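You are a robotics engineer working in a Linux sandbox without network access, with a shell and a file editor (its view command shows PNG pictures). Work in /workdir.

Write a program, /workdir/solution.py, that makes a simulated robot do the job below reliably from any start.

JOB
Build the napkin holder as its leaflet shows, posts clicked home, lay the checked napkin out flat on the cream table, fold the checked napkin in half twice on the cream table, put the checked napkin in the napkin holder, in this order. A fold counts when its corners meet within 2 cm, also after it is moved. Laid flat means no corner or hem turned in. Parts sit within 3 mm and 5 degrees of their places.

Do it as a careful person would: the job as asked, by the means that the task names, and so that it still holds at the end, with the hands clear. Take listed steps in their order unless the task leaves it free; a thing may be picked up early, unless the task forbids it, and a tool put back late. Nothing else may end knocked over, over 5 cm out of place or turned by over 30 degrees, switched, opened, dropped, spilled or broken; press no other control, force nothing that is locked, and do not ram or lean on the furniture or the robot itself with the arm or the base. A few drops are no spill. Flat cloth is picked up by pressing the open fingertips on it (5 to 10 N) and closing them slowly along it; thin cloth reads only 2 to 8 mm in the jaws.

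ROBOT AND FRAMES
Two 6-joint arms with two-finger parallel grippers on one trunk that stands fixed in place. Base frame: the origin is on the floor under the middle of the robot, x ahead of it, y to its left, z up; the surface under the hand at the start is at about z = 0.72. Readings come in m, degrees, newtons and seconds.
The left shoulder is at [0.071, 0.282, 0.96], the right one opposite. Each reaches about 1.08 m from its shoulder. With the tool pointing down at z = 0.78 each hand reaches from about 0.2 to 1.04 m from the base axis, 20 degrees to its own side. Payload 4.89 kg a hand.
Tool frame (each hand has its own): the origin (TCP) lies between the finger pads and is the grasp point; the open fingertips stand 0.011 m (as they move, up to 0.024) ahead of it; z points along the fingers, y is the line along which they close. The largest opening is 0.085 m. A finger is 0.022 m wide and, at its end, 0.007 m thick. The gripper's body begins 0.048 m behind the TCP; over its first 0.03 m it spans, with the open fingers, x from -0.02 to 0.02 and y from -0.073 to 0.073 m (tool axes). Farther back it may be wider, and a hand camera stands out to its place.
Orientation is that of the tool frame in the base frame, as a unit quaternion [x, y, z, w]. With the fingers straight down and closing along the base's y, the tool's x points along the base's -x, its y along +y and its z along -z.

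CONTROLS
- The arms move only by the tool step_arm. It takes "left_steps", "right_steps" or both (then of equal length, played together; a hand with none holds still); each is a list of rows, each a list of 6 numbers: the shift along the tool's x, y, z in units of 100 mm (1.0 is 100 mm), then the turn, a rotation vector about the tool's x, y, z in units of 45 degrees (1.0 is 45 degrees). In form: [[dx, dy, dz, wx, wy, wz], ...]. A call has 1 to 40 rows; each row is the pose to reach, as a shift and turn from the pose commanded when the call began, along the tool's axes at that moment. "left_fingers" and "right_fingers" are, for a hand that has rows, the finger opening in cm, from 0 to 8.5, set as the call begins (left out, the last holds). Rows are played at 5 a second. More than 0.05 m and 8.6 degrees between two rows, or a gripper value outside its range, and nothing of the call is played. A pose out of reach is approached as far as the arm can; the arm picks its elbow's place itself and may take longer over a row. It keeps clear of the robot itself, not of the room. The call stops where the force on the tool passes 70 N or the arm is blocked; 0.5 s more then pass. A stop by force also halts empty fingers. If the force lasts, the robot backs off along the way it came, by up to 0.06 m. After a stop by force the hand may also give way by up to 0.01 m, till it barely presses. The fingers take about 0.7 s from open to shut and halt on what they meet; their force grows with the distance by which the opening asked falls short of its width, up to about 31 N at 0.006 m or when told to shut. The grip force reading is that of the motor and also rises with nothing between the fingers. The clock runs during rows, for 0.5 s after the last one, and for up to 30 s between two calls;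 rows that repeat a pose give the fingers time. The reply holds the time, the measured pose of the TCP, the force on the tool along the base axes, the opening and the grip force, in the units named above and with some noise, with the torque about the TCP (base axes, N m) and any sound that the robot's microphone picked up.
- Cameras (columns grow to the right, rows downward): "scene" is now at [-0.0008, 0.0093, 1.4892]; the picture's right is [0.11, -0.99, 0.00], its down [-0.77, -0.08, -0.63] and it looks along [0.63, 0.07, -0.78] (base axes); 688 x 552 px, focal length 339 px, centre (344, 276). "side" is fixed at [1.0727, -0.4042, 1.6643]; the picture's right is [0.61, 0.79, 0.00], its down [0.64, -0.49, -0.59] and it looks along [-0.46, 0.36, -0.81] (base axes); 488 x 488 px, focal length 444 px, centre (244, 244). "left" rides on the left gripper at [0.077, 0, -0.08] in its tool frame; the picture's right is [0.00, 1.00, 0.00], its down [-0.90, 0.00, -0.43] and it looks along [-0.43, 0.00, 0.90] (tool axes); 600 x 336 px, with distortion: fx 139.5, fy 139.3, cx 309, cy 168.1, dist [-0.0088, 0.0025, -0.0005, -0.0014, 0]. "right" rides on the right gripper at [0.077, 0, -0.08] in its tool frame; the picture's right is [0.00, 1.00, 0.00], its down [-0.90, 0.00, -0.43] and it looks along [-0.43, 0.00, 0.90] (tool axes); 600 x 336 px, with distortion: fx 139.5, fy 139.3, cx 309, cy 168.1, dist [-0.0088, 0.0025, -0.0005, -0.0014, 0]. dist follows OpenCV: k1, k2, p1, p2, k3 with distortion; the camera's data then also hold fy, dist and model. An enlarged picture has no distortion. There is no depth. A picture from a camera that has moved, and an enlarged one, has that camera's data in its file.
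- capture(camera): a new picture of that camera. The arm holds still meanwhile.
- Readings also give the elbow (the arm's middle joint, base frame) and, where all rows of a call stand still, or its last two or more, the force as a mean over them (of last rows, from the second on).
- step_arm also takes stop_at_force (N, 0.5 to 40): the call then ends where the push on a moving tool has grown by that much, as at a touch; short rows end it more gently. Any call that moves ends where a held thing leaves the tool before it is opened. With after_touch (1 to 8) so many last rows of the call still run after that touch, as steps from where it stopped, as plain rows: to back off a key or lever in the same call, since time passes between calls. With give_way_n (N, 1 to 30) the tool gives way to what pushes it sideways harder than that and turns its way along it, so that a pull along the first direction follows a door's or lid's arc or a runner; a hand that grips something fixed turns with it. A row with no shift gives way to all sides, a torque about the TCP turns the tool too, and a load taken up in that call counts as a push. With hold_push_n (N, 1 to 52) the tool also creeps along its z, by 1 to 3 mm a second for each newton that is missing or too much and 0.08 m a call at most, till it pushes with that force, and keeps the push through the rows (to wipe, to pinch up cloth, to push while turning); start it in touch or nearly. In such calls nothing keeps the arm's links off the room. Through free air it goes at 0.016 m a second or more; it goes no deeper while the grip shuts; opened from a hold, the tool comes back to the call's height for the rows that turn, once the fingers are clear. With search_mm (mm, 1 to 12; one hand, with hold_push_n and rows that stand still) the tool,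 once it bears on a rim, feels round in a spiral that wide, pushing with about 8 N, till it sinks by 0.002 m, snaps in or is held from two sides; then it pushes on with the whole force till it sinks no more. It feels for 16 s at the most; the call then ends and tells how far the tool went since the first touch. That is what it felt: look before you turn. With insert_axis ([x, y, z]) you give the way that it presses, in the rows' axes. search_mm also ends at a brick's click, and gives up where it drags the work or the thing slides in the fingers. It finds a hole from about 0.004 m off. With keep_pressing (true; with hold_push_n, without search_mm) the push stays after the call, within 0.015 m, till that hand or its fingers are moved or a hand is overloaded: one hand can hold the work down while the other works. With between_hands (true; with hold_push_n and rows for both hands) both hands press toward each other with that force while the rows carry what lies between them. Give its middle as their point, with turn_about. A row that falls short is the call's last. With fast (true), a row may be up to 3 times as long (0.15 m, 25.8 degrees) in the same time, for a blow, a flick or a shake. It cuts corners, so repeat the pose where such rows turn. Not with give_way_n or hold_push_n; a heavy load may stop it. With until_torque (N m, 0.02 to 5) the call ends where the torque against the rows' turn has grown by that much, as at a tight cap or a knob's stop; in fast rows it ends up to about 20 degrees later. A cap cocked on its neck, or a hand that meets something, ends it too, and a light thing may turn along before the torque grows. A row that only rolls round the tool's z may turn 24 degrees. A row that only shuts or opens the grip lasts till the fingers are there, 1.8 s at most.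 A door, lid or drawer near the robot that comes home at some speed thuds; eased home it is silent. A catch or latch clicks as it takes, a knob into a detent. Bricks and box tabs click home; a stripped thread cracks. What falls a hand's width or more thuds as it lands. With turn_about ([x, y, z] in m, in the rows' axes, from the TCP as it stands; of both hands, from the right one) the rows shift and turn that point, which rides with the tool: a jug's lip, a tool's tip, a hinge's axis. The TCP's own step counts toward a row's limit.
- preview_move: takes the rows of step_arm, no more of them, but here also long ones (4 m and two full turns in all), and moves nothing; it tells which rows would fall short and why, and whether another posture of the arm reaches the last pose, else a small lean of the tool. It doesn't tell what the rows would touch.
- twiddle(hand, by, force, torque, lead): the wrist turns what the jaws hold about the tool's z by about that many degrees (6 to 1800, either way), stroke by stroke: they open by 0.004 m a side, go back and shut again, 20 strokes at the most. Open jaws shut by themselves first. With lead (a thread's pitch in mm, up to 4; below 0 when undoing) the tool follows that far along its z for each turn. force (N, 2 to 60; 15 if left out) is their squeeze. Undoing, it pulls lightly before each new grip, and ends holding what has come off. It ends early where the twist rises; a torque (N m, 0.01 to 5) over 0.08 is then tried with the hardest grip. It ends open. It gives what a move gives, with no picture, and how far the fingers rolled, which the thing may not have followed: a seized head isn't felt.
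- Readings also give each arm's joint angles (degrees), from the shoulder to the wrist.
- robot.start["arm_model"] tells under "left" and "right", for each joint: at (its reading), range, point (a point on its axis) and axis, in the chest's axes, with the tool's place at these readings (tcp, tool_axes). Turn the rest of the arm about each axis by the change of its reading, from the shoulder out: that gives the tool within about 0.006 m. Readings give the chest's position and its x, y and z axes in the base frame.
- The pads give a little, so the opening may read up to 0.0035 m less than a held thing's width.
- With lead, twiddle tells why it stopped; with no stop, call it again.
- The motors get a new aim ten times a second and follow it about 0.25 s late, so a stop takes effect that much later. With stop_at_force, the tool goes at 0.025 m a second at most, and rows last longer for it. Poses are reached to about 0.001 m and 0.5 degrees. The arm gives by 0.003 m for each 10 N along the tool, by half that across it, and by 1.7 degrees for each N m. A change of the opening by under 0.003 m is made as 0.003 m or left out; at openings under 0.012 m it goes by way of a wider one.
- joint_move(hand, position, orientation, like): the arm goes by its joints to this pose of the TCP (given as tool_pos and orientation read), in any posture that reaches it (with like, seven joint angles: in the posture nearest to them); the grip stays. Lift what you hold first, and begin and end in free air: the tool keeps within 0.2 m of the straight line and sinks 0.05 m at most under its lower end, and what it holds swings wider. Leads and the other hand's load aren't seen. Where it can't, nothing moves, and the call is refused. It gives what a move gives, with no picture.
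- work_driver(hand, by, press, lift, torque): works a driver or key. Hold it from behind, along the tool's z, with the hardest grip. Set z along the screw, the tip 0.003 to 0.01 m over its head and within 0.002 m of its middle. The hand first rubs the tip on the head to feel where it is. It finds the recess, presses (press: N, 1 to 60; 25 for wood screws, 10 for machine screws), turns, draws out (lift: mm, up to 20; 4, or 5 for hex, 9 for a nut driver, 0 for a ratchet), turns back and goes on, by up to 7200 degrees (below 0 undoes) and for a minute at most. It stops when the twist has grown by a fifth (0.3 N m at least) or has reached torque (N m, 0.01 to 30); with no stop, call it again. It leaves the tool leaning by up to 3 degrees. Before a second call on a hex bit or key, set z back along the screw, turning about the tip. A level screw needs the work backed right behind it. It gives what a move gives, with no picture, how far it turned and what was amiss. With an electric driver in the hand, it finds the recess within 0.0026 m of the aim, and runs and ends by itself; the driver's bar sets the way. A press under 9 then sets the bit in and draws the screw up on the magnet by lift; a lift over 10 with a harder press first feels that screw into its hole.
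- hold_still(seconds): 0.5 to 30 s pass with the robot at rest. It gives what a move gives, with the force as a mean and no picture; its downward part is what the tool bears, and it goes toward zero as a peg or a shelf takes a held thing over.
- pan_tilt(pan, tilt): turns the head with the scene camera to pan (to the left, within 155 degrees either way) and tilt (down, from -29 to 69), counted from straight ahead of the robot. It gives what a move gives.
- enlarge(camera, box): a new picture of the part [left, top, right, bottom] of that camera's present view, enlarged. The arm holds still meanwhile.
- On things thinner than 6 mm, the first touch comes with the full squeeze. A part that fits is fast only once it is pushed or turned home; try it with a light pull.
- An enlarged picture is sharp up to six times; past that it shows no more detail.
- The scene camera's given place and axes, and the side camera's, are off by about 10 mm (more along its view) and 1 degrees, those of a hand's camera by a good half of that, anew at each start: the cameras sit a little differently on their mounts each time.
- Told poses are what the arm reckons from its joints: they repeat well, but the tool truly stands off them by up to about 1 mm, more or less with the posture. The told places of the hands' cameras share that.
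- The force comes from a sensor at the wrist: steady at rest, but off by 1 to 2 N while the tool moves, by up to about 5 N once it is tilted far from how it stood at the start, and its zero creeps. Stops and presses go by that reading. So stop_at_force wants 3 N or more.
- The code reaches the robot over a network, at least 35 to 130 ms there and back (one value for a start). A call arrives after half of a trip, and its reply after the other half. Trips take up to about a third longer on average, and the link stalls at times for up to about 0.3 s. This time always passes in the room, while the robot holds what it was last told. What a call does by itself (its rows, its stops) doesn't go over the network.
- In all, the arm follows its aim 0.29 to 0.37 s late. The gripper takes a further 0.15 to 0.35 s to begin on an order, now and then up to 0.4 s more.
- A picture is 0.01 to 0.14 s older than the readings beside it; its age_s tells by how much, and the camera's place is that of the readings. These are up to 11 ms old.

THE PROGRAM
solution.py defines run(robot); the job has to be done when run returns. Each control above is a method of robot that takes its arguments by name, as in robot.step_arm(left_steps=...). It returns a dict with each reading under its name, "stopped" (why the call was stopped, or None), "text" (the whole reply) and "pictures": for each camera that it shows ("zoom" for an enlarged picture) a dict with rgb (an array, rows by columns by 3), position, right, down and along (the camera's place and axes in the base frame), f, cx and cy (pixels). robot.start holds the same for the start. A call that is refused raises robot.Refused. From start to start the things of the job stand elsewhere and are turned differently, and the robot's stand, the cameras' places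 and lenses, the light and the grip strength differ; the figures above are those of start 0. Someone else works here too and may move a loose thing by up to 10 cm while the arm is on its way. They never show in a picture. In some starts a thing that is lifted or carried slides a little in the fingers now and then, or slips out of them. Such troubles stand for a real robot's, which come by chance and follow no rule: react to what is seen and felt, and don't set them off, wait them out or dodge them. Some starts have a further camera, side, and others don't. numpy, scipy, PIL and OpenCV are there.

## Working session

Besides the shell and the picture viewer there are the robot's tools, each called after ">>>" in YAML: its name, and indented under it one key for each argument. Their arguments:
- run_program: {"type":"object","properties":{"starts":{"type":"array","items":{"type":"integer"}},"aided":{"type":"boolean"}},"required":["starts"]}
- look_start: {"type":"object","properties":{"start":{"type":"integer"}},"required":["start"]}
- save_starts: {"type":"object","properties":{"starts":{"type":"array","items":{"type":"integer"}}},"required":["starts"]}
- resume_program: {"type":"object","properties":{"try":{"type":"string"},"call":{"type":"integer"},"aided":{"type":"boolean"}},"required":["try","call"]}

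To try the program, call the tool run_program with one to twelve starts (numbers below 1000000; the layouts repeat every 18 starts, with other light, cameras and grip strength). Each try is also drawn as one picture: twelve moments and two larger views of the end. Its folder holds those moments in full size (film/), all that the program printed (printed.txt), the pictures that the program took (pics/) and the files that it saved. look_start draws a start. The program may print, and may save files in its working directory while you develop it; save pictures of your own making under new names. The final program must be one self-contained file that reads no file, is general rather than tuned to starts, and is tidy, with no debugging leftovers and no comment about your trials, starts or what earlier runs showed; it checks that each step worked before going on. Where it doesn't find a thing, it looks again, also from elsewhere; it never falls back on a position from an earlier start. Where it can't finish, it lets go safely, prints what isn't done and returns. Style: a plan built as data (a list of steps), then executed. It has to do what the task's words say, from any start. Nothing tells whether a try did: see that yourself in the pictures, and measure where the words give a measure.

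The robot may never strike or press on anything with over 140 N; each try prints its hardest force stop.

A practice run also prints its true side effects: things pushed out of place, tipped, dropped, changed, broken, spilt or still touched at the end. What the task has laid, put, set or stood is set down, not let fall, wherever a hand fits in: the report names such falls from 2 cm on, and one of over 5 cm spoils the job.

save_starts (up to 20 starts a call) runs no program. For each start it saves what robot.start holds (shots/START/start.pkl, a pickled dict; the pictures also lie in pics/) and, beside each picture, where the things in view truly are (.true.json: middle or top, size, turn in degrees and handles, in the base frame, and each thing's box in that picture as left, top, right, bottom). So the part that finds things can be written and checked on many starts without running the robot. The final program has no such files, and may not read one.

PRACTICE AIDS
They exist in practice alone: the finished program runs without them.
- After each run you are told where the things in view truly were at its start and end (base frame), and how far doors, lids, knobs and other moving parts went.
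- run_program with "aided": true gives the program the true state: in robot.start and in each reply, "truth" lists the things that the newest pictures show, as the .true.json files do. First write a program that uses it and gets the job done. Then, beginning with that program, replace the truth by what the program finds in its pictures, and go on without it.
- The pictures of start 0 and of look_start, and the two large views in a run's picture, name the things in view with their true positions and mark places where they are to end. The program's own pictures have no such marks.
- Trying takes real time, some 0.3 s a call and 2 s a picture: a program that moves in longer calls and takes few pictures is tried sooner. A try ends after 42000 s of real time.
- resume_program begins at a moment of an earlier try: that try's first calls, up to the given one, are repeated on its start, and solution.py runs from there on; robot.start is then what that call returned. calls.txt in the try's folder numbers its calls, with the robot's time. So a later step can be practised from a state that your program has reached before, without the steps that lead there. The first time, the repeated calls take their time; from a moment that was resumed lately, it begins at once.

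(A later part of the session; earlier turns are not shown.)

```bash
cd /workdir && ls && wc -l src/*.py && cat src/core.py
```

```text
lg.py
lib.py
mk.py
mont.py
pics
runs
shots
solution.py
src
start0
t1.py
t2.py
t3.py
t4.py
t5.py
t6.py
tmp
  253 src/bench.py
  341 src/build.py
   74 src/cl0.py
  229 src/core.py
   50 src/d1.py
   44 src/dev.py
   82 src/dev0.py
   21 src/e1.py
   16 src/e2.py
   26 src/e3.py
   17 src/e4.py
   19 src/e5.py
   69 src/eye.py
  144 src/find.py
  144 src/fit.py
   14 src/m1.py
 1543 total
import functools
import itertools
import re

import cv2
import numpy as np
from scipy import ndimage, optimize
from scipy.spatial.transform import Rotation

HANDS = ("left", "right")
TABLE = 0.72
UP = np.array([0.0, 0.0, 1.0])
DOWN = np.diag([-1.0, 1.0, -1.0])
TIP = 0.024


class Trouble(Exception):
    """A step did not work out."""


# ---------------------------------------------------------------- geometry

def vec(*values):
    return np.array(values, float)


def norm(v):
    return float(np.linalg.norm(v))


def unit(v):
    return np.asarray(v, float) / max(norm(v), 1e-12)


def at_height(p, z):
    return vec(p[0], p[1], z)


def heading(v):
    return float(np.degrees(np.arctan2(v[1], v[0])))


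def direction(degrees):
    return vec(np.cos(np.radians(degrees)), np.sin(np.radians(degrees)), 0)


def wrap(degrees, period=360.0):
    return (degrees + period / 2) % period - period / 2


def rotation(rotvec):
    return cv2.Rodrigues(np.asarray(rotvec, float))[0]


def turn(axis, degrees):
    return rotation(unit(axis) * np.radians(degrees))


def pose(position, axes=None):
    frame = np.eye(4)
    frame[:3, 3] = position
    if axes is not None:
        frame[:3, :3] = axes
    return frame


def shifted(frame, shift):
    return pose(frame[:3, 3] + shift, frame[:3, :3])


def apply(frame, points):
    return np.asarray(points) @ frame[:3, :3].T + frame[:3, 3]


def facing(yaw, tilt=0.0, lean=0.0):
    """Tool axes: fingers down and the camera's back towards `yaw`; `tilt` swings the fingertips
    forward about the closing line, `lean` swings them to the left."""
    return turn(UP, yaw) @ turn((1, 0, 0), lean) @ turn((0, 1, 0), -tilt) @ DOWN


def swing_and_yaw(axes):
    pivot = np.cross(-UP, axes[:, 2])
    swing = unit(pivot) * np.arctan2(norm(pivot), -axes[2, 2])
    return swing, heading(-(rotation(-swing) @ axes)[:, 0])


# ---------------------------------------------------------------- the arms

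class Arm:
    """Closed-form inverse kinematics of one arm, elbow up, from the robot's own arm model."""

    def __init__(self, name, start):
        model = start["arm_model"][name]
        points = np.array(model["point"]) + start["chest position"]
        across = unit(model["axis"][1])
        flat = [p - across * (p @ across) for p in points]
        self.mirror = vec(1, -1 if name == "left" else 1, 1)
        self.root = points[0]
        self.upper, self.fore = norm(flat[3] - flat[1]), norm(flat[4] - flat[3])
        self.side = abs((points[5] - points[0]) @ across)
        self.wrist = abs((points[6] - points[5]) @ unit(model["axis"][5]))
        self.hand = abs((np.array(model["tcp"]) - model["point"][5]) @ unit(model["axis"][6]))
        self.limits = np.delete(np.array(model["range"]), 2, 0)

    def solve(self, frame):
        """Joint angles and the places of shoulder, elbow, forearm's end and two wrist joints."""
        x, z = frame[:3, 0] * self.mirror, frame[:3, 2] * self.mirror
        centre = (frame[:3, 3] - self.root) * self.mirror - z * self.hand
        if np.hypot(*centre[:2]) < self.side + 0.05:
            return None
        pan = heading(centre) - np.degrees(np.arcsin(self.side / np.hypot(*centre[:2])))
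        out, across = direction(pan), direction(pan + 90)
        link = unit(np.cross(z, across))
        end = centre - link * self.wrist - across * self.side
        bend = (end @ end - self.upper ** 2 - self.fore ** 2) / (2 * self.upper * self.fore)
        if abs(bend) >= 1:
            return None
        elbow = np.arccos(bend)
        lift = np.arctan2(end @ out, end[2]) - np.arctan2(self.fore * np.sin(elbow), self.upper + self.fore * bend)
        pitch = np.degrees(lift + elbow) - wrap(np.degrees(np.arctan2(link @ out, link[2])) - 90)
        roll = np.degrees(np.arctan2(np.cross(x, link) @ z, -x @ link))
        angles = vec(pan, np.degrees(lift), np.degrees(elbow), pitch, np.degrees(np.arccos(z @ across)), roll)
        knee = self.upper * (out * np.sin(lift) + UP * np.cos(lift))
        places = np.array([across * self.side, knee, end, end + across * self.side, centre])
        return angles, places * self.mirror + self.root

    def margin(self, frame):
        """Degrees left to the nearest joint limit or singular posture; below 0 if out of reach."""
        solution = self.solve(frame)
        if solution is None:
            return -90.0
        q = solution[0]
        return float(min((q - self.limits[:, 0]).min(), (self.limits[:, 1] - q).min(),
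                         q[2] - 10, q[4] - 20, 160 - q[4]))

    def yaw(self, frame):
        """The tool's yaw, counted so that a straight change of it keeps the last joint in range."""
        yaw = swing_and_yaw(frame[:3, :3])[1]
        solution = self.solve(frame)
        rough = heading(frame[:3, 3] - self.root) if solution is None else \
            (solution[0][0] - solution[0][5]) * self.mirror[1]
        return rough + wrap(yaw - rough)

    def line(self, begin, end):
        """The pose as a function of the share of the way, and the turn in degrees."""
        swings = [swing_and_yaw(f[:3, :3])[0] for f in (begin, end)]
        yaws = [self.yaw(f) for f in (begin, end)]

        def between(s):
            axes = rotation(swings[0] + s * (swings[1] - swings[0])) @ facing(yaws[0] + s * (yaws[1] - yaws[0]))
            return pose(begin[:3, 3] + s * (end[:3, 3] - begin[:3, 3]), axes)

        stops = [between(s)[:3, :3] for s in np.linspace(0, 1, 5)]
        return between, 4 * max(np.degrees(Rotation.from_matrix(a.T @ b).magnitude())
                                for a, b in zip(stops, stops[1:]))


class Rig:
    """The robot's calls, in poses of the base frame."""

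    def __init__(self, robot):
        self.robot = robot
        self.state, self.snaps = dict(robot.start), 0
        self.arms = {hand: Arm(hand, robot.start) for hand in HANDS}

    def call(self, name, **arguments):
        reply = getattr(self.robot, name)(**arguments)
        self.state.update(reply)
        self.snaps += bool(re.search(r"heard:.*(snap|click)", reply["text"]))
        return reply

    def tool(self, hand):
        return pose(self.state[hand + "_tool_pos"], Rotation.from_quat(self.state[hand + "_orientation"]).as_matrix())

    def place(self, hand):
        return np.array(self.state[hand + "_tool_pos"])

    def force(self, hand):
        return np.array(self.state[hand + "_ft_force"])

    def opening(self, hand):
        return self.state[hand + "_opening"]

    def rows(self, paths, speed):
        """Cut the hands' paths, which have equally many stops, into rows that they play together."""
        rows = {hand: [] for hand in paths}
        last = {hand: self.tool(hand) for hand in paths}
        for stops in zip(*paths.values()):
            goal = dict(zip(paths, stops))
            lines = {hand: self.arms[hand].line(last[hand], goal[hand]) for hand in paths}
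            count = max(max(norm(goal[h][:3, 3] - last[h][:3, 3]) * 5 / speed, lines[h][1] / 8.2) for h in paths)
            count = max(1, int(np.ceil(count - 0.02)))
            for hand in paths:
                rows[hand] += [lines[hand][0](k / count) for k in range(1, count + 1)]
            last = goal
        return rows

    def follow(self, paths, speed=0.24, fingers=None, rest=0, **options):
        """Move along straight pieces at `speed` (m/s); `fingers` is an opening in m."""
        rows = self.rows(paths, speed)
        rows = {hand: frames + frames[-1:] * rest for hand, frames in rows.items()}
        origin = {hand: self.tool(hand) for hand in paths}
        for first in range(0, len(next(iter(rows.values()))), 40):
            arguments = dict(options)
            for hand, frames in rows.items():
                steps = [np.linalg.inv(origin[hand]) @ frame for frame in frames[first:first + 40]]
                arguments[hand + "_steps"] = [
                    np.r_[s[:3, 3] * 10, Rotation.from_matrix(s[:3, :3]).as_rotvec() * 4 / np.pi].tolist()
                    for s in steps]
                origin[hand] = origin[hand] @ steps[-1]
                if fingers is not None:
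                    arguments[hand + "_fingers"] = 100 * float(fingers)
            reply = self.call("step_arm", **arguments)
            if reply["stopped"]:
                break
        return reply

    def move(self, hand, *stops, **options):
        return self.follow({hand: stops}, **options)

    def nudge(self, hand, shift, **options):
        return self.move(hand, shifted(self.tool(hand), shift), **options)

    def stay(self, hands, rows=2, fingers=None, **options):
        for hand in [hands] if isinstance(hands, str) else hands:
            options[hand + "_steps"] = [[0.0] * 6] * rows
            if fingers is not None:
                options[hand + "_fingers"] = 100 * float(fingers)
        return self.call("step_arm", **options)
```

```bash
cd /workdir && cat src/eye.py src/fit.py
```

```text
# ---------------------------------------------------------------- pictures

class View:
    """An undistorted picture; `frame` holds the camera's place and its right, down and along axes."""

    def __init__(self, picture, trim=np.eye(4), white=None):
        self.rgb, self.white = picture["rgb"], white
        self.told = camera_frame(picture)
        self.frame = self.told @ trim
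        self.f, self.centre = picture["f"], vec(picture["cx"], picture["cy"]) - 0.5
        self.logs = np.log(cv2.GaussianBlur(self.rgb.astype(np.float32), (0, 0), 0.7) + 12)
        self.fingers = []

    @property
    def place(self):
        return self.frame[:3, 3]

    def project(self, points):
        local = (np.asarray(points) - self.place) @ self.frame[:3, :3]
        return self.centre + self.f * local[..., :2] / np.maximum(local[..., 2:], 1e-4)

    def scale(self, points):
        """Pixels to the metre at these points."""
        return self.f / np.maximum((points - self.place) @ self.frame[:3, 2], 0.02)

    def sample(self, pixels, image=None):
        """Colours at the pixels; NaN outside the picture."""
        image = self.rgb.astype(np.float32) if image is None else image
        grid = pixels.astype(np.float32).reshape(len(pixels), -1, 2)
        colours = cv2.remap(image, grid, None, cv2.INTER_LINEAR, borderValue=(np.nan,) * 3)
        return colours.reshape(pixels.shape[:-1] + image.shape[2:])


def camera_frame(picture):
    axes = np.column_stack([picture["right"], picture["down"], picture["along"]])
    return pose(picture["position"], Rotation.from_matrix(axes).as_matrix())


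class Eye:
    """The camera on one hand; `trim` corrects its told place and `white` is the table's tint in it."""

    def __init__(self, rig, hand):
        self.rig, self.hand = rig, hand
        self.lens = View(rig.robot.start["pictures"][hand])
        self.mount = np.linalg.inv(rig.tool(hand)) @ self.lens.told
        self.trim, self.white = np.eye(4), None

    def look(self, points=None):
        """An enlarged picture that takes in the points as far as it can, or else the whole view."""
        tool, size = self.rig.tool(self.hand), vec(*self.lens.rgb.shape[1::-1])
        low, high = vec(0, 0), size
        if points is not None:
            self.lens.frame = tool @ self.mount @ self.trim
            pixels = self.lens.project(points).clip(0, size)
            low, high = pixels.min(0), pixels.max(0)
        half = np.maximum((high - low) / 2, 24)
        middle = ((low + high) / 2).clip(half, size - half)
        box = np.r_[np.floor(middle - half), np.ceil(middle + half)].astype(int).tolist()
        view = View(self.rig.call("enlarge", camera=self.hand, box=box)["pictures"]["zoom"], self.trim, self.white)
        view.fingers = [(fingers_shape(round(self.rig.opening(self.hand), 3)), tool)]
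        if self.white is None:
            view.white = self.white = table_white(view)
        return view

    def aim(self, target, distance, axes):
        """The tool pose with these axes whose camera has the target well in view."""
        return pose(target - axes @ (unit((-0.2, 0, 1)) * distance + self.mount[:3, 3]), axes)


# ---------------------------------------------------------------- shapes and their edges

SIGNS = np.array(list(itertools.product((-1, 1), repeat=3)), float)


def blocked(points, eye, boxes):
    """Which points have one of the boxes, rows of (middle, half size), between them and the eye?"""
    ray = (eye - points)[:, None] + 1e-12
    near = (boxes[:, :3] - points[:, None]) / ray
    reach = (boxes[:, 3:] - 2e-4) / np.abs(ray)
    return (np.maximum((near - reach).max(2), 0) < np.minimum((near + reach).min(2), 1)).any(1)


class Shape:
    """A rigid thing made of boxes, with points along its creases."""

    def __init__(self, boxes):
        self.boxes = np.array(boxes, float)
        corners = (self.boxes[:, None, :3] + self.boxes[:, None, 3:] * SIGNS).reshape(-1, 3)
        self.middle, self.half = (corners.max(0) + corners.min(0)) / 2, np.ptp(corners, axis=0) / 2
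        self.corners = self.middle + self.half * SIGNS
        points, runs = [], []
        for box, axis in itertools.product(self.boxes, range(3)):
            run, u, v = np.roll(np.eye(3), -axis, 0)
            length = 2 * box[3 + axis] - 0.003
            steps = np.linspace(-length / 2, length / 2, int(np.clip(length / 0.003, 3, 60)))
            for a, b in itertools.product((-1, 1), repeat=2):
                line = box[:3] + (a * u + b * v) * box[3:] + steps[:, None] * run
                filled = sum(self.holds(line + (c * u + d * v) * 1e-4).astype(int)
                             for c, d in itertools.product((-1, 1), repeat=2))
                points += list(line[filled % 2 == 1])
                runs += [run] * int((filled % 2).sum())
        self.points, self.runs = np.array(points), np.array(runs)

    def holds(self, points):
        return (np.abs(points[:, None] - self.boxes[:, :3]) < self.boxes[:, 3:]).all(2).any(1)


def edge_offsets(view, pixels, normals, span):
    """How far along its normal each pixel lies from the best edge within `span`, and that edge's strength."""
    steps = np.arange(-span - 2, span + 2.1, 0.5)
    runs = normals[:, ::-1] * (1, -1)
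    profile = sum(view.sample(pixels[:, None] + steps[:, None] * normals[:, None] + k * runs[:, None], view.logs)
                  for k in (-1.5, 0, 1.5)) / 3
    slope = np.nan_to_num(np.linalg.norm(profile[:, 4:] - profile[:, :-4], axis=2))
    steps = steps[2:-2]
    peak = (slope[:, 1:-1] >= slope[:, :-2]) & (slope[:, 1:-1] > slope[:, 2:])
    merit = np.minimum(slope[:, 1:-1], 0.6) * peak * np.exp(-(steps[1:-1] / span) ** 2)
    best, rows = merit.argmax(1) + 1, np.arange(len(pixels))
    before, at, after = (slope[rows, best + k] for k in (-1, 0, 1))
    fine = (before - after) / np.minimum(2 * (before - 2 * at + after), -1e-6)
    return steps[best] + 0.5 * fine.clip(-1, 1), np.where(merit.max(1) > 0, at, 0)


def visible_edges(view, shape, frame, others):
    """The shape's edge points that the view shows, with their pixels and normals."""
    points = apply(frame, shape.points)
    pixels = view.project(points)
    runs = view.project(points + shape.runs @ frame[:3, :3].T * 1e-3) - pixels
    length = np.linalg.norm(runs, axis=1)
    shown = ((pixels > 3) & (pixels < vec(*view.rgb.shape[1::-1]) - 4)).all(1) & (length > 3e-4 * view.scale(points))
    for other, place in [(shape, frame), *others, *view.fingers]:
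        back = np.linalg.inv(place)
        shown[shown] = ~blocked(apply(back, points[shown]), apply(back, view.place), other.boxes)
    return shape.points[shown], pixels[shown], runs[shown, ::-1] * (1, -1) / length[shown, None]


def fit_edges(views, shape, arrange, leeway, spans, others=()):
    """Find the values for which `arrange` (values -> the shape's frame, the cameras' trim) lays the shape's edges
    on those in the views. `leeway` is the expected size of each value and `spans` the search widths in m.
    Returns the values and the share of the edges that match."""
    def arranged(values):
        frame, trim = arrange(values)
        for view in views:
            view.frame = view.frame if trim is None else view.told @ trim
        return frame

    def misses(values):
        frame = arranged(values)
        return np.concatenate([((view.project(apply(frame, points)) - goals) * normals).sum(1)
                               for view, (points, goals, normals) in zip(views, matches)])

    leeway, values = np.array(leeway, float), np.zeros(len(leeway))
    for span in spans:
        frame, matches, strengths, widths = arranged(values), [], [], []
        for view in views:
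            points, pixels, normals = visible_edges(view, shape, frame, others)
            if len(points) < 12:
                return values, 0.0
            width = max(2.0, np.ceil(span * np.median(view.scale(apply(frame, points)))))
            offsets, strength = edge_offsets(view, pixels, normals, width)
            matches.append((points, pixels + offsets[:, None] * normals, normals))
            strengths.append(strength)
            widths.append(np.full(len(points), max(0.7, width / 4)))
        trust, widths = np.clip((np.concatenate(strengths) - 0.04) / 0.12, 0, 1), np.concatenate(widths)
        miss = misses(values)
        slopes = np.column_stack([(misses(values + step) - miss) * 100 for step in np.diag(leeway) / 100])
        change = np.zeros(len(values))
        for spread in (3, 1.5, 1, 1):
            weights = trust / (1 + ((miss + slopes @ change) / (spread * widths)) ** 2) ** 2 / widths ** 2 / 8
            change = -np.linalg.solve(slopes.T * weights @ slopes + np.eye(len(values)),
                                      slopes.T * weights @ miss + values / leeway)
        values = values + change * leeway
    return values, float(np.mean(trust * (np.abs(misses(values)) < 1.8 * widths)))


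def slid(frame, values):
    """The frame, shifted on the table and turned about its own upright."""
    return pose(frame[:3, 3] + vec(values[0], values[1], 0), turn(UP, values[2]) @ frame[:3, :3])


def jolted(frame, values):
    return frame @ pose(values[:3], rotation(np.radians(values[3:6])))


def fit_flat(views, shape, frame, spans=(0.005, 0.003, 0.002, 0.001), others=()):
    values, share = fit_edges(views, shape, lambda v: (slid(frame, v), None), (0.01, 0.01, 10), spans, others)
    return slid(frame, values), share


PITCH, PLATE_TOP = 0.11, TABLE + 0.012
PEGS = [vec(a, b, 0) * PITCH for a, b in ((1, 1), (-1, 1), (-1, -1), (1, -1))]
SLAB = Shape([(0, 0, -0.006, 0.127, 0.127, 0.006)])
PLATE = Shape([*SLAB.boxes] + [(x, y, 0.004, 0.004, 0.004, 0.004) for x, y, _ in PEGS])
POST = Shape([(0, 0, -0.018, 0.015, 0.015, 0.006), (0, 0, 0.006, 0.008, 0.008, 0.018)]
             + [(a * 0.01075, b * 0.01075, 0.006, 0.00425, 0.00425, 0.018) for a in (-1, 1) for b in (-1, 1)])
SLAT = Shape([(0, 0, 0, 0.1015, 0.006, 0.016)])


def tip_reach(opening):
    """How far the fingertips stand ahead of the TCP."""
    return float(np.interp(opening, (0.02, 0.035, 0.045, 0.06, 0.07, 0.085), (TIP, 0.0235, 0.022, 0.019, 0.016, 0.011)))


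@functools.cache
def fingers_shape(opening):
    tip, boxes = tip_reach(opening), [(0, 0, -0.08, 0.022, 0.075, 0.035)]
    for side in (-1, 1):
        boxes += [(0, side * (opening / 2 + 0.0035), tip - 0.019, 0.012, 0.0045, 0.02),
                  (0, side * (opening / 2 + 0.01), tip - 0.035, 0.012, 0.006, 0.024),
                  (0, side * (opening / 2 + 0.02), tip - 0.058, 0.02, 0.022, 0.016)]
    return Shape(boxes)
```

```bash
cd /workdir && cat src/find.py src/bench.py
```

```text
# ---------------------------------------------------------------- finding things

def ramp(values, zero, one):
    return np.clip((values - zero) / (one - zero), 0, 1)


def table_white(view):
    """The table's tint, taken from the brightest of what lies right below the camera."""
    colours = Plan(view.place, 0.5, 0.01).draw(view, view.logs).reshape(-1, 3)
    colours = colours[colours.max(1) < 5.55]
    white = np.median(colours[colours.sum(1) >= np.percentile(colours.sum(1), 85)], axis=0)
    return white - white.mean()


def colour_maps(view):
    """How much each pixel looks like the table, the plate, a post, a slat or the napkin."""
    red, green, blue = cv2.split(cv2.GaussianBlur(view.logs, (0, 0), 0.8) - view.white.astype(np.float32))
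    warm, pink = red - blue, red + blue - 2 * green
    light = green - np.percentile(green, 90)
    return {"table": ramp(abs(warm), 0.11, 0.06) * ramp(abs(pink), 0.08, 0.04) * ramp(light, -0.9, -0.6),
            PLATE: ramp(warm, -0.07, -0.13) * ramp(warm, -0.4, -0.3) * ramp(pink, -0.04, 0),
            POST: ramp(pink, 0.02, 0.08) * ramp(pink, 0.42, 0.32) * ramp(warm, 0.02, 0.1),
            SLAT: ramp(warm, 0.15, 0.28) * ramp(pink, 0.06, 0.01),
            "napkin": ramp(warm, -0.28, -0.38)}


class Plan:
    """A square map of a level plane; rows run along x and columns along y."""

    def __init__(self, middle, half, cell, z=TABLE):
        self.cell, self.count = cell, int(2 * half / cell)
        self.origin = vec(middle[0] - half, middle[1] - half, z)

    def places(self, cells):
        return self.origin + np.insert(np.asarray(cells, float), 2, 0, axis=-1) * self.cell

    def cells(self, places):
        return (np.asarray(places) - self.origin)[..., :2] / self.cell

    def draw(self, view, image):
        return view.sample(view.project(self.places(np.indices((self.count,) * 2).transpose(1, 2, 0))), image)


def lookup(view, mask, points, unseen):
    pixels = np.rint(view.project(points)).astype(int)
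    shown = ((pixels >= 0) & (pixels < mask.shape[::-1])).all(-1)
    return np.where(shown, mask[pixels[..., 1] * shown, pixels[..., 0] * shown], unseen)


def resting(shape, axes, place):
    """The frame of the shape with these axes as it rests on the given point."""
    return pose(place - UP * (shape.corners @ axes.T)[:, 2].min(), axes)


def match_outline(view, mask, shape, axes, places, step, backdrop=None):
    """The resting frame, over the places and all yaws, whose outline best fits the mask, and its score."""
    half = np.abs(axes) @ shape.half
    spots = [np.linspace(-h + 0.002, h - 0.002, 2 if h < 0.01 else 3 if h < 0.05 else 7) for h in half[:2]]
    inner = np.array(list(itertools.product(*spots, (0.003, 2 * half[2] - 0.003))))
    gap = 0.004 + min(half[:2]) / 6
    rim = np.array([(x, side * (half[1] + gap), 0) for x in spots[0][::2] for side in (-1, 1)]
                   + [(side * (half[0] + gap), y, 0) for y in spots[1] for side in (-1, 1)])
    best = (-1.0, None)
    for yaw in np.arange(0, 90 if abs(half[0] - half[1]) < 1e-4 else 180, step) if len(places) else ():
        spin = turn(UP, yaw)
        around = places[:, None] + rim @ spin.T
        outer = np.minimum(lookup(view, mask, around, 0.3), lookup(view, mask, around + UP * 2 * half[2], 0.3))
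        if backdrop is not None:
            outer = np.maximum(outer, 1 - lookup(view, backdrop, around, 0.3))
        scores = lookup(view, mask, places[:, None] + inner @ spin.T, 0.4).mean(1) - 0.6 * outer.mean(1)
        if scores.max() > best[0]:
            best = (float(scores.max()), resting(shape, spin @ axes, places[scores.argmax()]))
    return best


def find_plate(view):
    """The frame of the middle of the plate's top, or None."""
    maps, plan = colour_maps(view), Plan(view.place, 0.9, 0.01)
    solid = cv2.blur(np.nan_to_num(plan.draw(view, maps[PLATE])), (13, 13)) > 0.75
    places = plan.places(np.argwhere(solid))
    for _ in range(3):
        score, frame = match_outline(view, maps[PLATE], SLAB, np.eye(3), places, 5, maps["table"])
        if score < 0.3:
            break
        frame, share = fit_flat([view], PLATE, frame, (0.012, 0.008, 0.005, 0.003))
        if share > 0.4:
            return frame
        places = places[np.linalg.norm(places - frame[:3, 3], axis=1) > 0.12]
    return None


def find_table(view, holder):
    """The corners, anticlockwise, of the part of the table top that reaches to just behind the plate."""
    plan = Plan(holder[:3, 3], 0.9, 0.005)
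    bare = ndimage.binary_opening(plan.draw(view, colour_maps(view)["table"]) > 0.5, iterations=3)
    bare[int(plan.cells(holder[:3, 3] + 0.25)[0]):] = False
    labels, _ = ndimage.label(bare)
    near = np.linalg.norm(np.indices(bare.shape).T - plan.cells(holder[:3, 3]), axis=2).T * plan.cell < 0.22
    cells = np.argwhere(np.isin(labels, labels[near & bare])).astype(np.float32)
    if len(cells) < 1000:
        raise Trouble("the table does not show")
    box = cv2.boxPoints(cv2.minAreaRect(cells))
    return plan.places(cv2.convexHull(box)[:, 0])


def inside(outline, points):
    """How far the points lie inside a convex outline that runs anticlockwise."""
    sides = np.roll(outline, -1, 0) - outline
    inward = np.cross(UP, sides / np.linalg.norm(sides, axis=1, keepdims=True))
    return ((np.asarray(points)[..., None, :] - outline) * inward).sum(-1).min(-1)


RESTS = {POST: [turn((0, 1, 0), 90), np.eye(3)], SLAT: [np.eye(3), turn((1, 0, 0), 90)]}
END_FOR_END = pose(vec(0, 0, 0), turn((1, 0, 0), 180))


def find_parts(view, shape, places, count, others=()):
    """Up to `count` parts of that shape resting on the places, as (frame, share of edges that match)."""
    mask, found = colour_maps(view)[shape], []

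    def erase(thing, frame):
        outline = cv2.convexHull(view.project(apply(frame, thing.corners)).clip(-1e4, 1e4).astype(np.int32))
        cv2.fillConvexPoly(mask, outline, 0.15)

    for thing, frame in others:
        if thing is shape:
            erase(thing, frame)
    for _ in range(count + 2):
        places = places[lookup(view, mask, places + UP * 0.01, 0) > 0.4]
        fits = []
        for axes in RESTS[shape]:
            score, frame = match_outline(view, mask, shape, axes, places, 10 if shape is POST else 3)
            for guess in ([frame, frame @ END_FOR_END] if shape is POST else [frame]) if score > 0.4 else ():
                fitted, share = fit_flat([view], shape, guess, others=others)
                fits.append((share + 0.5 * score, share, fitted))
        if not fits or len(found) == count:
            break
        _, share, frame = max(fits, key=lambda fit: fit[0])
        erase(shape, frame)
        if share > 0.3:
            found.append((frame, share))
    return found


# ---------------------------------------------------------------- the work place and the ways through it

def block(middle, half, axes=None):
    return pose(middle, axes), np.asarray(half, float)


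def block_of(shape, frame):
    return frame @ pose(shape.middle), shape.half


def room_around(balls, blocks):
    """The least distance between balls, rows of (middle, radius), and blocks."""
    frames, halves = np.array([b[0] for b in blocks]), np.array([b[1] for b in blocks])
    beyond = np.abs((balls[:, :3] - frames[:, None, :3, 3]) @ frames[:, :3, :3]) - halves[:, None]
    return float((np.linalg.norm(np.maximum(beyond, 0), axis=2) + np.minimum(beyond.max(2), 0) - balls[:, 3]).min())


@functools.cache
def hand_balls(opening):
    """Balls that fill the hand and its camera; the larger ones are oversized to keep them farther off."""
    tip, y = tip_reach(opening), opening / 2
    half = [(x, y + 0.0035, tip - z, 0.0035) for x in (-0.008, 0, 0.008) for z in (0.003, 0.011)]
    half += [(x, y + 0.007, tip - z, 0.007) for x in (-0.004, 0.004) for z in (0.021, 0.033)]
    half += [(0, y + 0.016, tip - 0.052, 0.016), (0, 0.045 + opening / 8, -0.064, 0.024), (0, 0.015, -0.068, 0.024)]
    middle = [(0, 0, -0.105, 0.048), (0, 0, -0.15, 0.052), (0, 0, -0.2, 0.055), (0.083, 0, -0.09, 0.027)]
    return np.array(half + [(x, -y, z, r) for x, y, z, r in half] + middle)


class Part:
    def __init__(self, shape, frame):
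        self.shape, self.frame = shape, frame

    @property
    def place(self):
        return self.frame[:3, 3]


class Load:
    """A part in a hand: `frame` is its frame in the tool's, `origin` where it was taken from."""

    def __init__(self, part, hand, grip, frame):
        self.shape, self.origin, self.hand, self.grip, self.frame = part.shape, part.frame, hand, grip, frame

    def tool(self, frame):
        """The tool pose that puts the part in that frame."""
        return frame @ np.linalg.inv(self.frame)


class Bench:
    """What is known of the table and the things on it; moves the hands past them."""

    def __init__(self, robot):
        self.rig = Rig(robot)
        self.eyes = {hand: Eye(self.rig, hand) for hand in HANDS}
        self.holder = self.table = self.heap = self.load = None
        self.back = 2.0
        self.fitted, self.loose, self.clicked = {}, [], set()

    def things(self, skip=None):
        """The plate and the parts, as (shape, frame)."""
        if self.holder is None:
            return []
        return ([(PLATE, self.holder)] + [(shape, self.holder @ SEATS[seat]) for seat, shape in self.fitted.items()]
                + [(part.shape, part.frame) for part in self.loose if part is not skip])

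    def blocks(self, skip=None):
        """All that the hands have to miss: table, trunk, whatever stands behind the work, and the things."""
        lean = turn((0, 1, 0), 30)
        blocks = [block((1, 0, TABLE - 1), (2, 2, 1)), block((-0.2, 0, 0.5), (0.3, 0.5, 0.58)),
                  block(vec(self.back, 0, TABLE) + lean[:, 0], (1, 2, 0.33), lean)]
        blocks += [block_of(SLAB if shape is PLATE else shape, frame) for shape, frame in self.things(skip)]
        if self.holder is not None:
            blocks += [(self.holder @ pose(peg), vec(0.004, 0.004, 0.009)) for peg in PEGS]
        return blocks + ([] if self.heap is None else [self.heap])

    def room(self, hand, tool, opening, blocks, loaded=False):
        """The least distance of hand and wrist from the blocks; below 0 also where the arm can't take the pose."""
        arm = self.rig.arms[hand]
        if arm.margin(tool) < 4:
            return -1.0
        balls = hand_balls(round(opening, 3)).copy()
        if loaded and self.load is not None and self.load.hand == hand:
            balls = np.r_[balls, np.c_[apply(self.load.frame, self.load.shape.corners), np.full(8, 0.005)]]
        balls[:, :3] = apply(tool, balls[:, :3])
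        return room_around(np.r_[balls, np.c_[arm.solve(tool)[1][2:], np.full(3, 0.075)]], blocks)

    def passable(self, hand, stops, blocks):
        for begin, end in zip(stops, stops[1:]):
            between, angle = self.rig.arms[hand].line(begin, end)
            count = 2 + int(max(norm(end[:3, 3] - begin[:3, 3]) / 0.04, angle / 8))
            if min(self.room(hand, between(k / count), 0.06, blocks, True) for k in range(1, count)) < 0:
                return False
        return True

    def travel(self, hand, goal, fingers=None, speed=0.24):
        """Up, across and down to the goal, by the lowest way that is free."""
        here, blocks, root = self.rig.tool(hand), self.blocks(), self.rig.arms[hand].root
        for height, drawn_in in itertools.product((0.83, 0.92, 1.05), (False, True)):
            stops = [shifted(frame, UP * max(0, height - frame[2, 3])) for frame in (here, goal)]
            if drawn_in:
                out = heading(stops[0][:3, 3] + stops[1][:3, 3] - 2 * root)
                yaw = sum(self.rig.arms[hand].yaw(frame) for frame in stops) / 2
                stops.insert(1, pose(at_height(root + direction(out) * 0.5, height + 0.05), facing(yaw)))
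            if self.passable(hand, stops, blocks):
                break
        else:
            raise Trouble(f"no free way for the {hand} hand")
        stops = [b for a, b in zip([here] + stops, stops + [goal]) if not np.allclose(a, b)]
        reply = self.rig.move(hand, *stops or [goal], fingers=fingers, speed=speed)
        if reply["stopped"] or norm(self.rig.place(hand) - goal[:3, 3]) > 0.01:
            raise Trouble(f"the {hand} hand did not get there: {reply['stopped']}")

    def park(self, hand):
        side = 1 if hand == "left" else -1
        spot = vec(0.33, side * 0.75, 1.08)
        if norm(self.rig.place(hand) - spot) > 0.05:
            self.travel(hand, pose(spot, facing(side * 20)))

    def take_over(self, hand):
        """Get the other arm out of this one's way."""
        self.park(HANDS[hand == "left"])

    def viewpoint(self, hand, target, distance, yaw=0.0):
        """A pose from which the hand's camera sees the target from as straight above as the arm allows."""
        out, blocks = heading(target - self.rig.arms[hand].root), self.blocks()
        for lean in (-10, 0, 10, 20, 30, 40, 50):
            tool = self.eyes[hand].aim(target, distance, turn(direction(out - 90), lean) @ facing(yaw))
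            if self.room(hand, tool, 0.085, blocks) > 0.02:
                return tool
        return None

    def view(self, hand, points, distance, yaw=0.0):
        """Go and look at the points from above."""
        tool = self.viewpoint(hand, np.mean(points, axis=0), distance, yaw)
        if tool is None:
            raise Trouble(f"the {hand} hand's camera can't get there")
        self.take_over(hand)
        self.travel(hand, tool, fingers=0.085)
        return self.eyes[hand].look(points)

    def nearer_hand(self, place):
        return min(HANDS, key=lambda hand: abs(norm(at_height(place - self.rig.arms[hand].root, 0)) - 0.5))

    def supports(self, middle, half, cell):
        """Points of a grid about `middle` on the table or on the plate."""
        plan = Plan(middle, half, cell)
        places = plan.places(np.argwhere(np.ones((plan.count,) * 2)))
        places = places[inside(self.table, places) > -0.01]
        on_plate = np.abs(apply(np.linalg.inv(self.holder), places)[:, :2]).max(1) < SLAB.half[0]
        places[on_plate, 2] = self.holder[2, 3]
        return places


def area(middle, half, height=0.05):
    """The corners of a box that stands on the table."""
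    return at_height(middle, TABLE + height / 2) + SIGNS * (half, half, height / 2)


# ---------------------------------------------------------------- grips and regrips

SEATS = {("post", k): pose(PEGS[k] + UP * POST.half[2]) for k in range(4)}
SEATS |= {("slat", k): pose((PEGS[k] + PEGS[(k + 1) % 4]) / 2 + UP * 0.028, turn(UP, 90 * k)) for k in range(4)}
LEFT_SLAT, NEAR_SLAT, RIGHT_SLAT, FAR_SLAT = (("slat", k) for k in range(4))
SYMMETRIES = {POST: [pose((0, 0, 0), turn(UP, 90 * k)) for k in range(4)],
              SLAT: [np.diag([a, b, a * b, 1.0]) for a in (1, -1) for b in (1, -1)]}


class Grip:
    """A tool pose in a part's frame, as deep as the fingertips can go and stay within the part's outline."""

    def __init__(self, shape, closing, angle, shift=0.0, spare=0.003):
        y = np.eye(3)[closing]
        z = turn(y, angle) @ np.eye(3)[3 - closing]
        x, point = np.cross(y, z), vec(shift, 0, 0)
        ahead = np.abs(z) > 0.1
        depth = ((shape.half - spare - point * np.sign(z) - 0.011 * np.abs(x))[ahead] / np.abs(z[ahead])).min()
        self.frame = pose(point + z * (min(depth, 0.018) - TIP), np.column_stack([x, y, z]))
        self.width, self.centred = 2 * shape.half[closing], shift == 0
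        self.cost = 12 * abs(shift) + 40 * (spare - 0.003)
        ends = apply(np.linalg.inv(self.frame), shape.corners) - (0.077, 0, -0.08)
        self.cost += 0.6 * (np.degrees(np.arctan2(ends[:, 0], ends[:, 2])).max() > 21)


GRIPS = {POST: [Grip(POST, 1, quarter + angle) for quarter in (0, 90, 180, 270) for angle in (0, 20, 33, 45, 57, 70)],
         SLAT: [Grip(SLAT, 1, angle, shift, spare) for angle in (-40, -20, 0, 20, 40)
                for shift in (0, -0.03, 0.03, -0.06, 0.06) for spare in (0.006, 0.016)]}
PLAY = 0.011


def backed(tool, shape):
    """Where a hand waits and looks before it goes to that pose."""
    return shifted(tool, UP * (0.04 if shape is POST else 0.06) - tool[:3, 2] * 0.05)


def holds(bench, shape, frame, blocks, hands=HANDS):
    """The ways to hold a part that rests in that frame: (hand, grip) -> (cost, tool pose)."""
    found = {}
    for symmetry, grip in itertools.product(SYMMETRIES[shape], GRIPS[shape]):
        tool = frame @ symmetry @ grip.frame
        if abs(tool[2, 1]) > 0.3 or tool[2, 2] > -0.5:
            continue
        for hand in hands:
            arm, opening = bench.rig.arms[hand], grip.width + PLAY
            margin = arm.margin(shifted(tool, UP * 0.1))
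            if margin < 6 or bench.room(hand, tool, opening, blocks) < 0.001 or arm.margin(backed(tool, shape)) < 6:
                continue
            cost = (grip.cost + 1 + tool[2, 2] + max(0, 25 - margin) / 25 + 0.3 * (hand == "left")
                    + max(0, 0.012 - bench.room(hand, tool, opening, blocks[1:])) * 80)
            if cost < found.get((hand, grip), (np.inf,))[0]:
                found[hand, grip] = cost, tool
    return found


def best_leg(first, second):
    """The cheapest way to hold a part at both ends of a carry, as (cost, hand, grip, pick pose, put pose)."""
    legs = [(1 + first[key][0] + second[key][0], *key, first[key][1], second[key][1]) for key in first if key in second]
    return min(legs, key=lambda leg: leg[0], default=(np.inf,) + (None,) * 4)


def rests(bench, part, blocks):
    """Free frames in which the part could be put down for a new grip."""
    reach = norm(part.shape.half) + 0.03
    free = [place for place in bench.supports(bench.holder[:3, 3], 0.5, 0.05)
            if inside(bench.table, place) > reach and room_around(np.r_[place + UP * (reach + 0.002), reach][None], blocks) > 0
            and room_around(np.r_[place + UP * 0.013, reach][None], blocks[1:3] + blocks[4:]) > 0
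            and abs(np.abs(apply(np.linalg.inv(bench.holder), place)[:2]).max() - SLAB.half[0]) > reach]
    spots = []
    for place in sorted(free, key=lambda place: norm(place - part.place) + norm(place - bench.holder[:3, 3])):
        if len(spots) < 5 and all(norm(place - spot) > 0.12 for spot in spots):
            spots.append(place)
    kinds = [(np.eye(3), yaw) for yaw in range(0, 90 if part.shape is POST else 180, 30)]
    kinds += [(RESTS[POST][0], yaw) for yaw in range(0, 360, 30) if part.shape is POST]
    return [resting(part.shape, turn(UP, yaw) @ axes, spot) for spot in spots for axes, yaw in kinds]


def route(bench, part, goal):
    """The cheapest way to get the part to the goal, with up to two regrips: its cost, its first leg and
    whether that leg ends at the goal."""
    blocks = bench.blocks(skip=part)
    start, end = holds(bench, part.shape, part.frame, blocks), holds(bench, part.shape, goal, blocks)
    direct = best_leg(start, end)
    options = [(direct[0], direct, True)]
    if start and end and direct[0] > 4:
        stops = [holds(bench, part.shape, frame, blocks) for frame in rests(bench, part, blocks)]
        lasts = [best_leg(stop, end)[0] for stop in stops]
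        for stop, last in zip(stops, lasts):
            first = best_leg(start, stop)
            if first[0] < np.inf:
                last = min([last] + [best_leg(stop, other)[0] + more for other, more in zip(stops, lasts) if more < last])
                options.append((first[0] + last, first, False))
    return min(options, key=lambda option: option[0])
```

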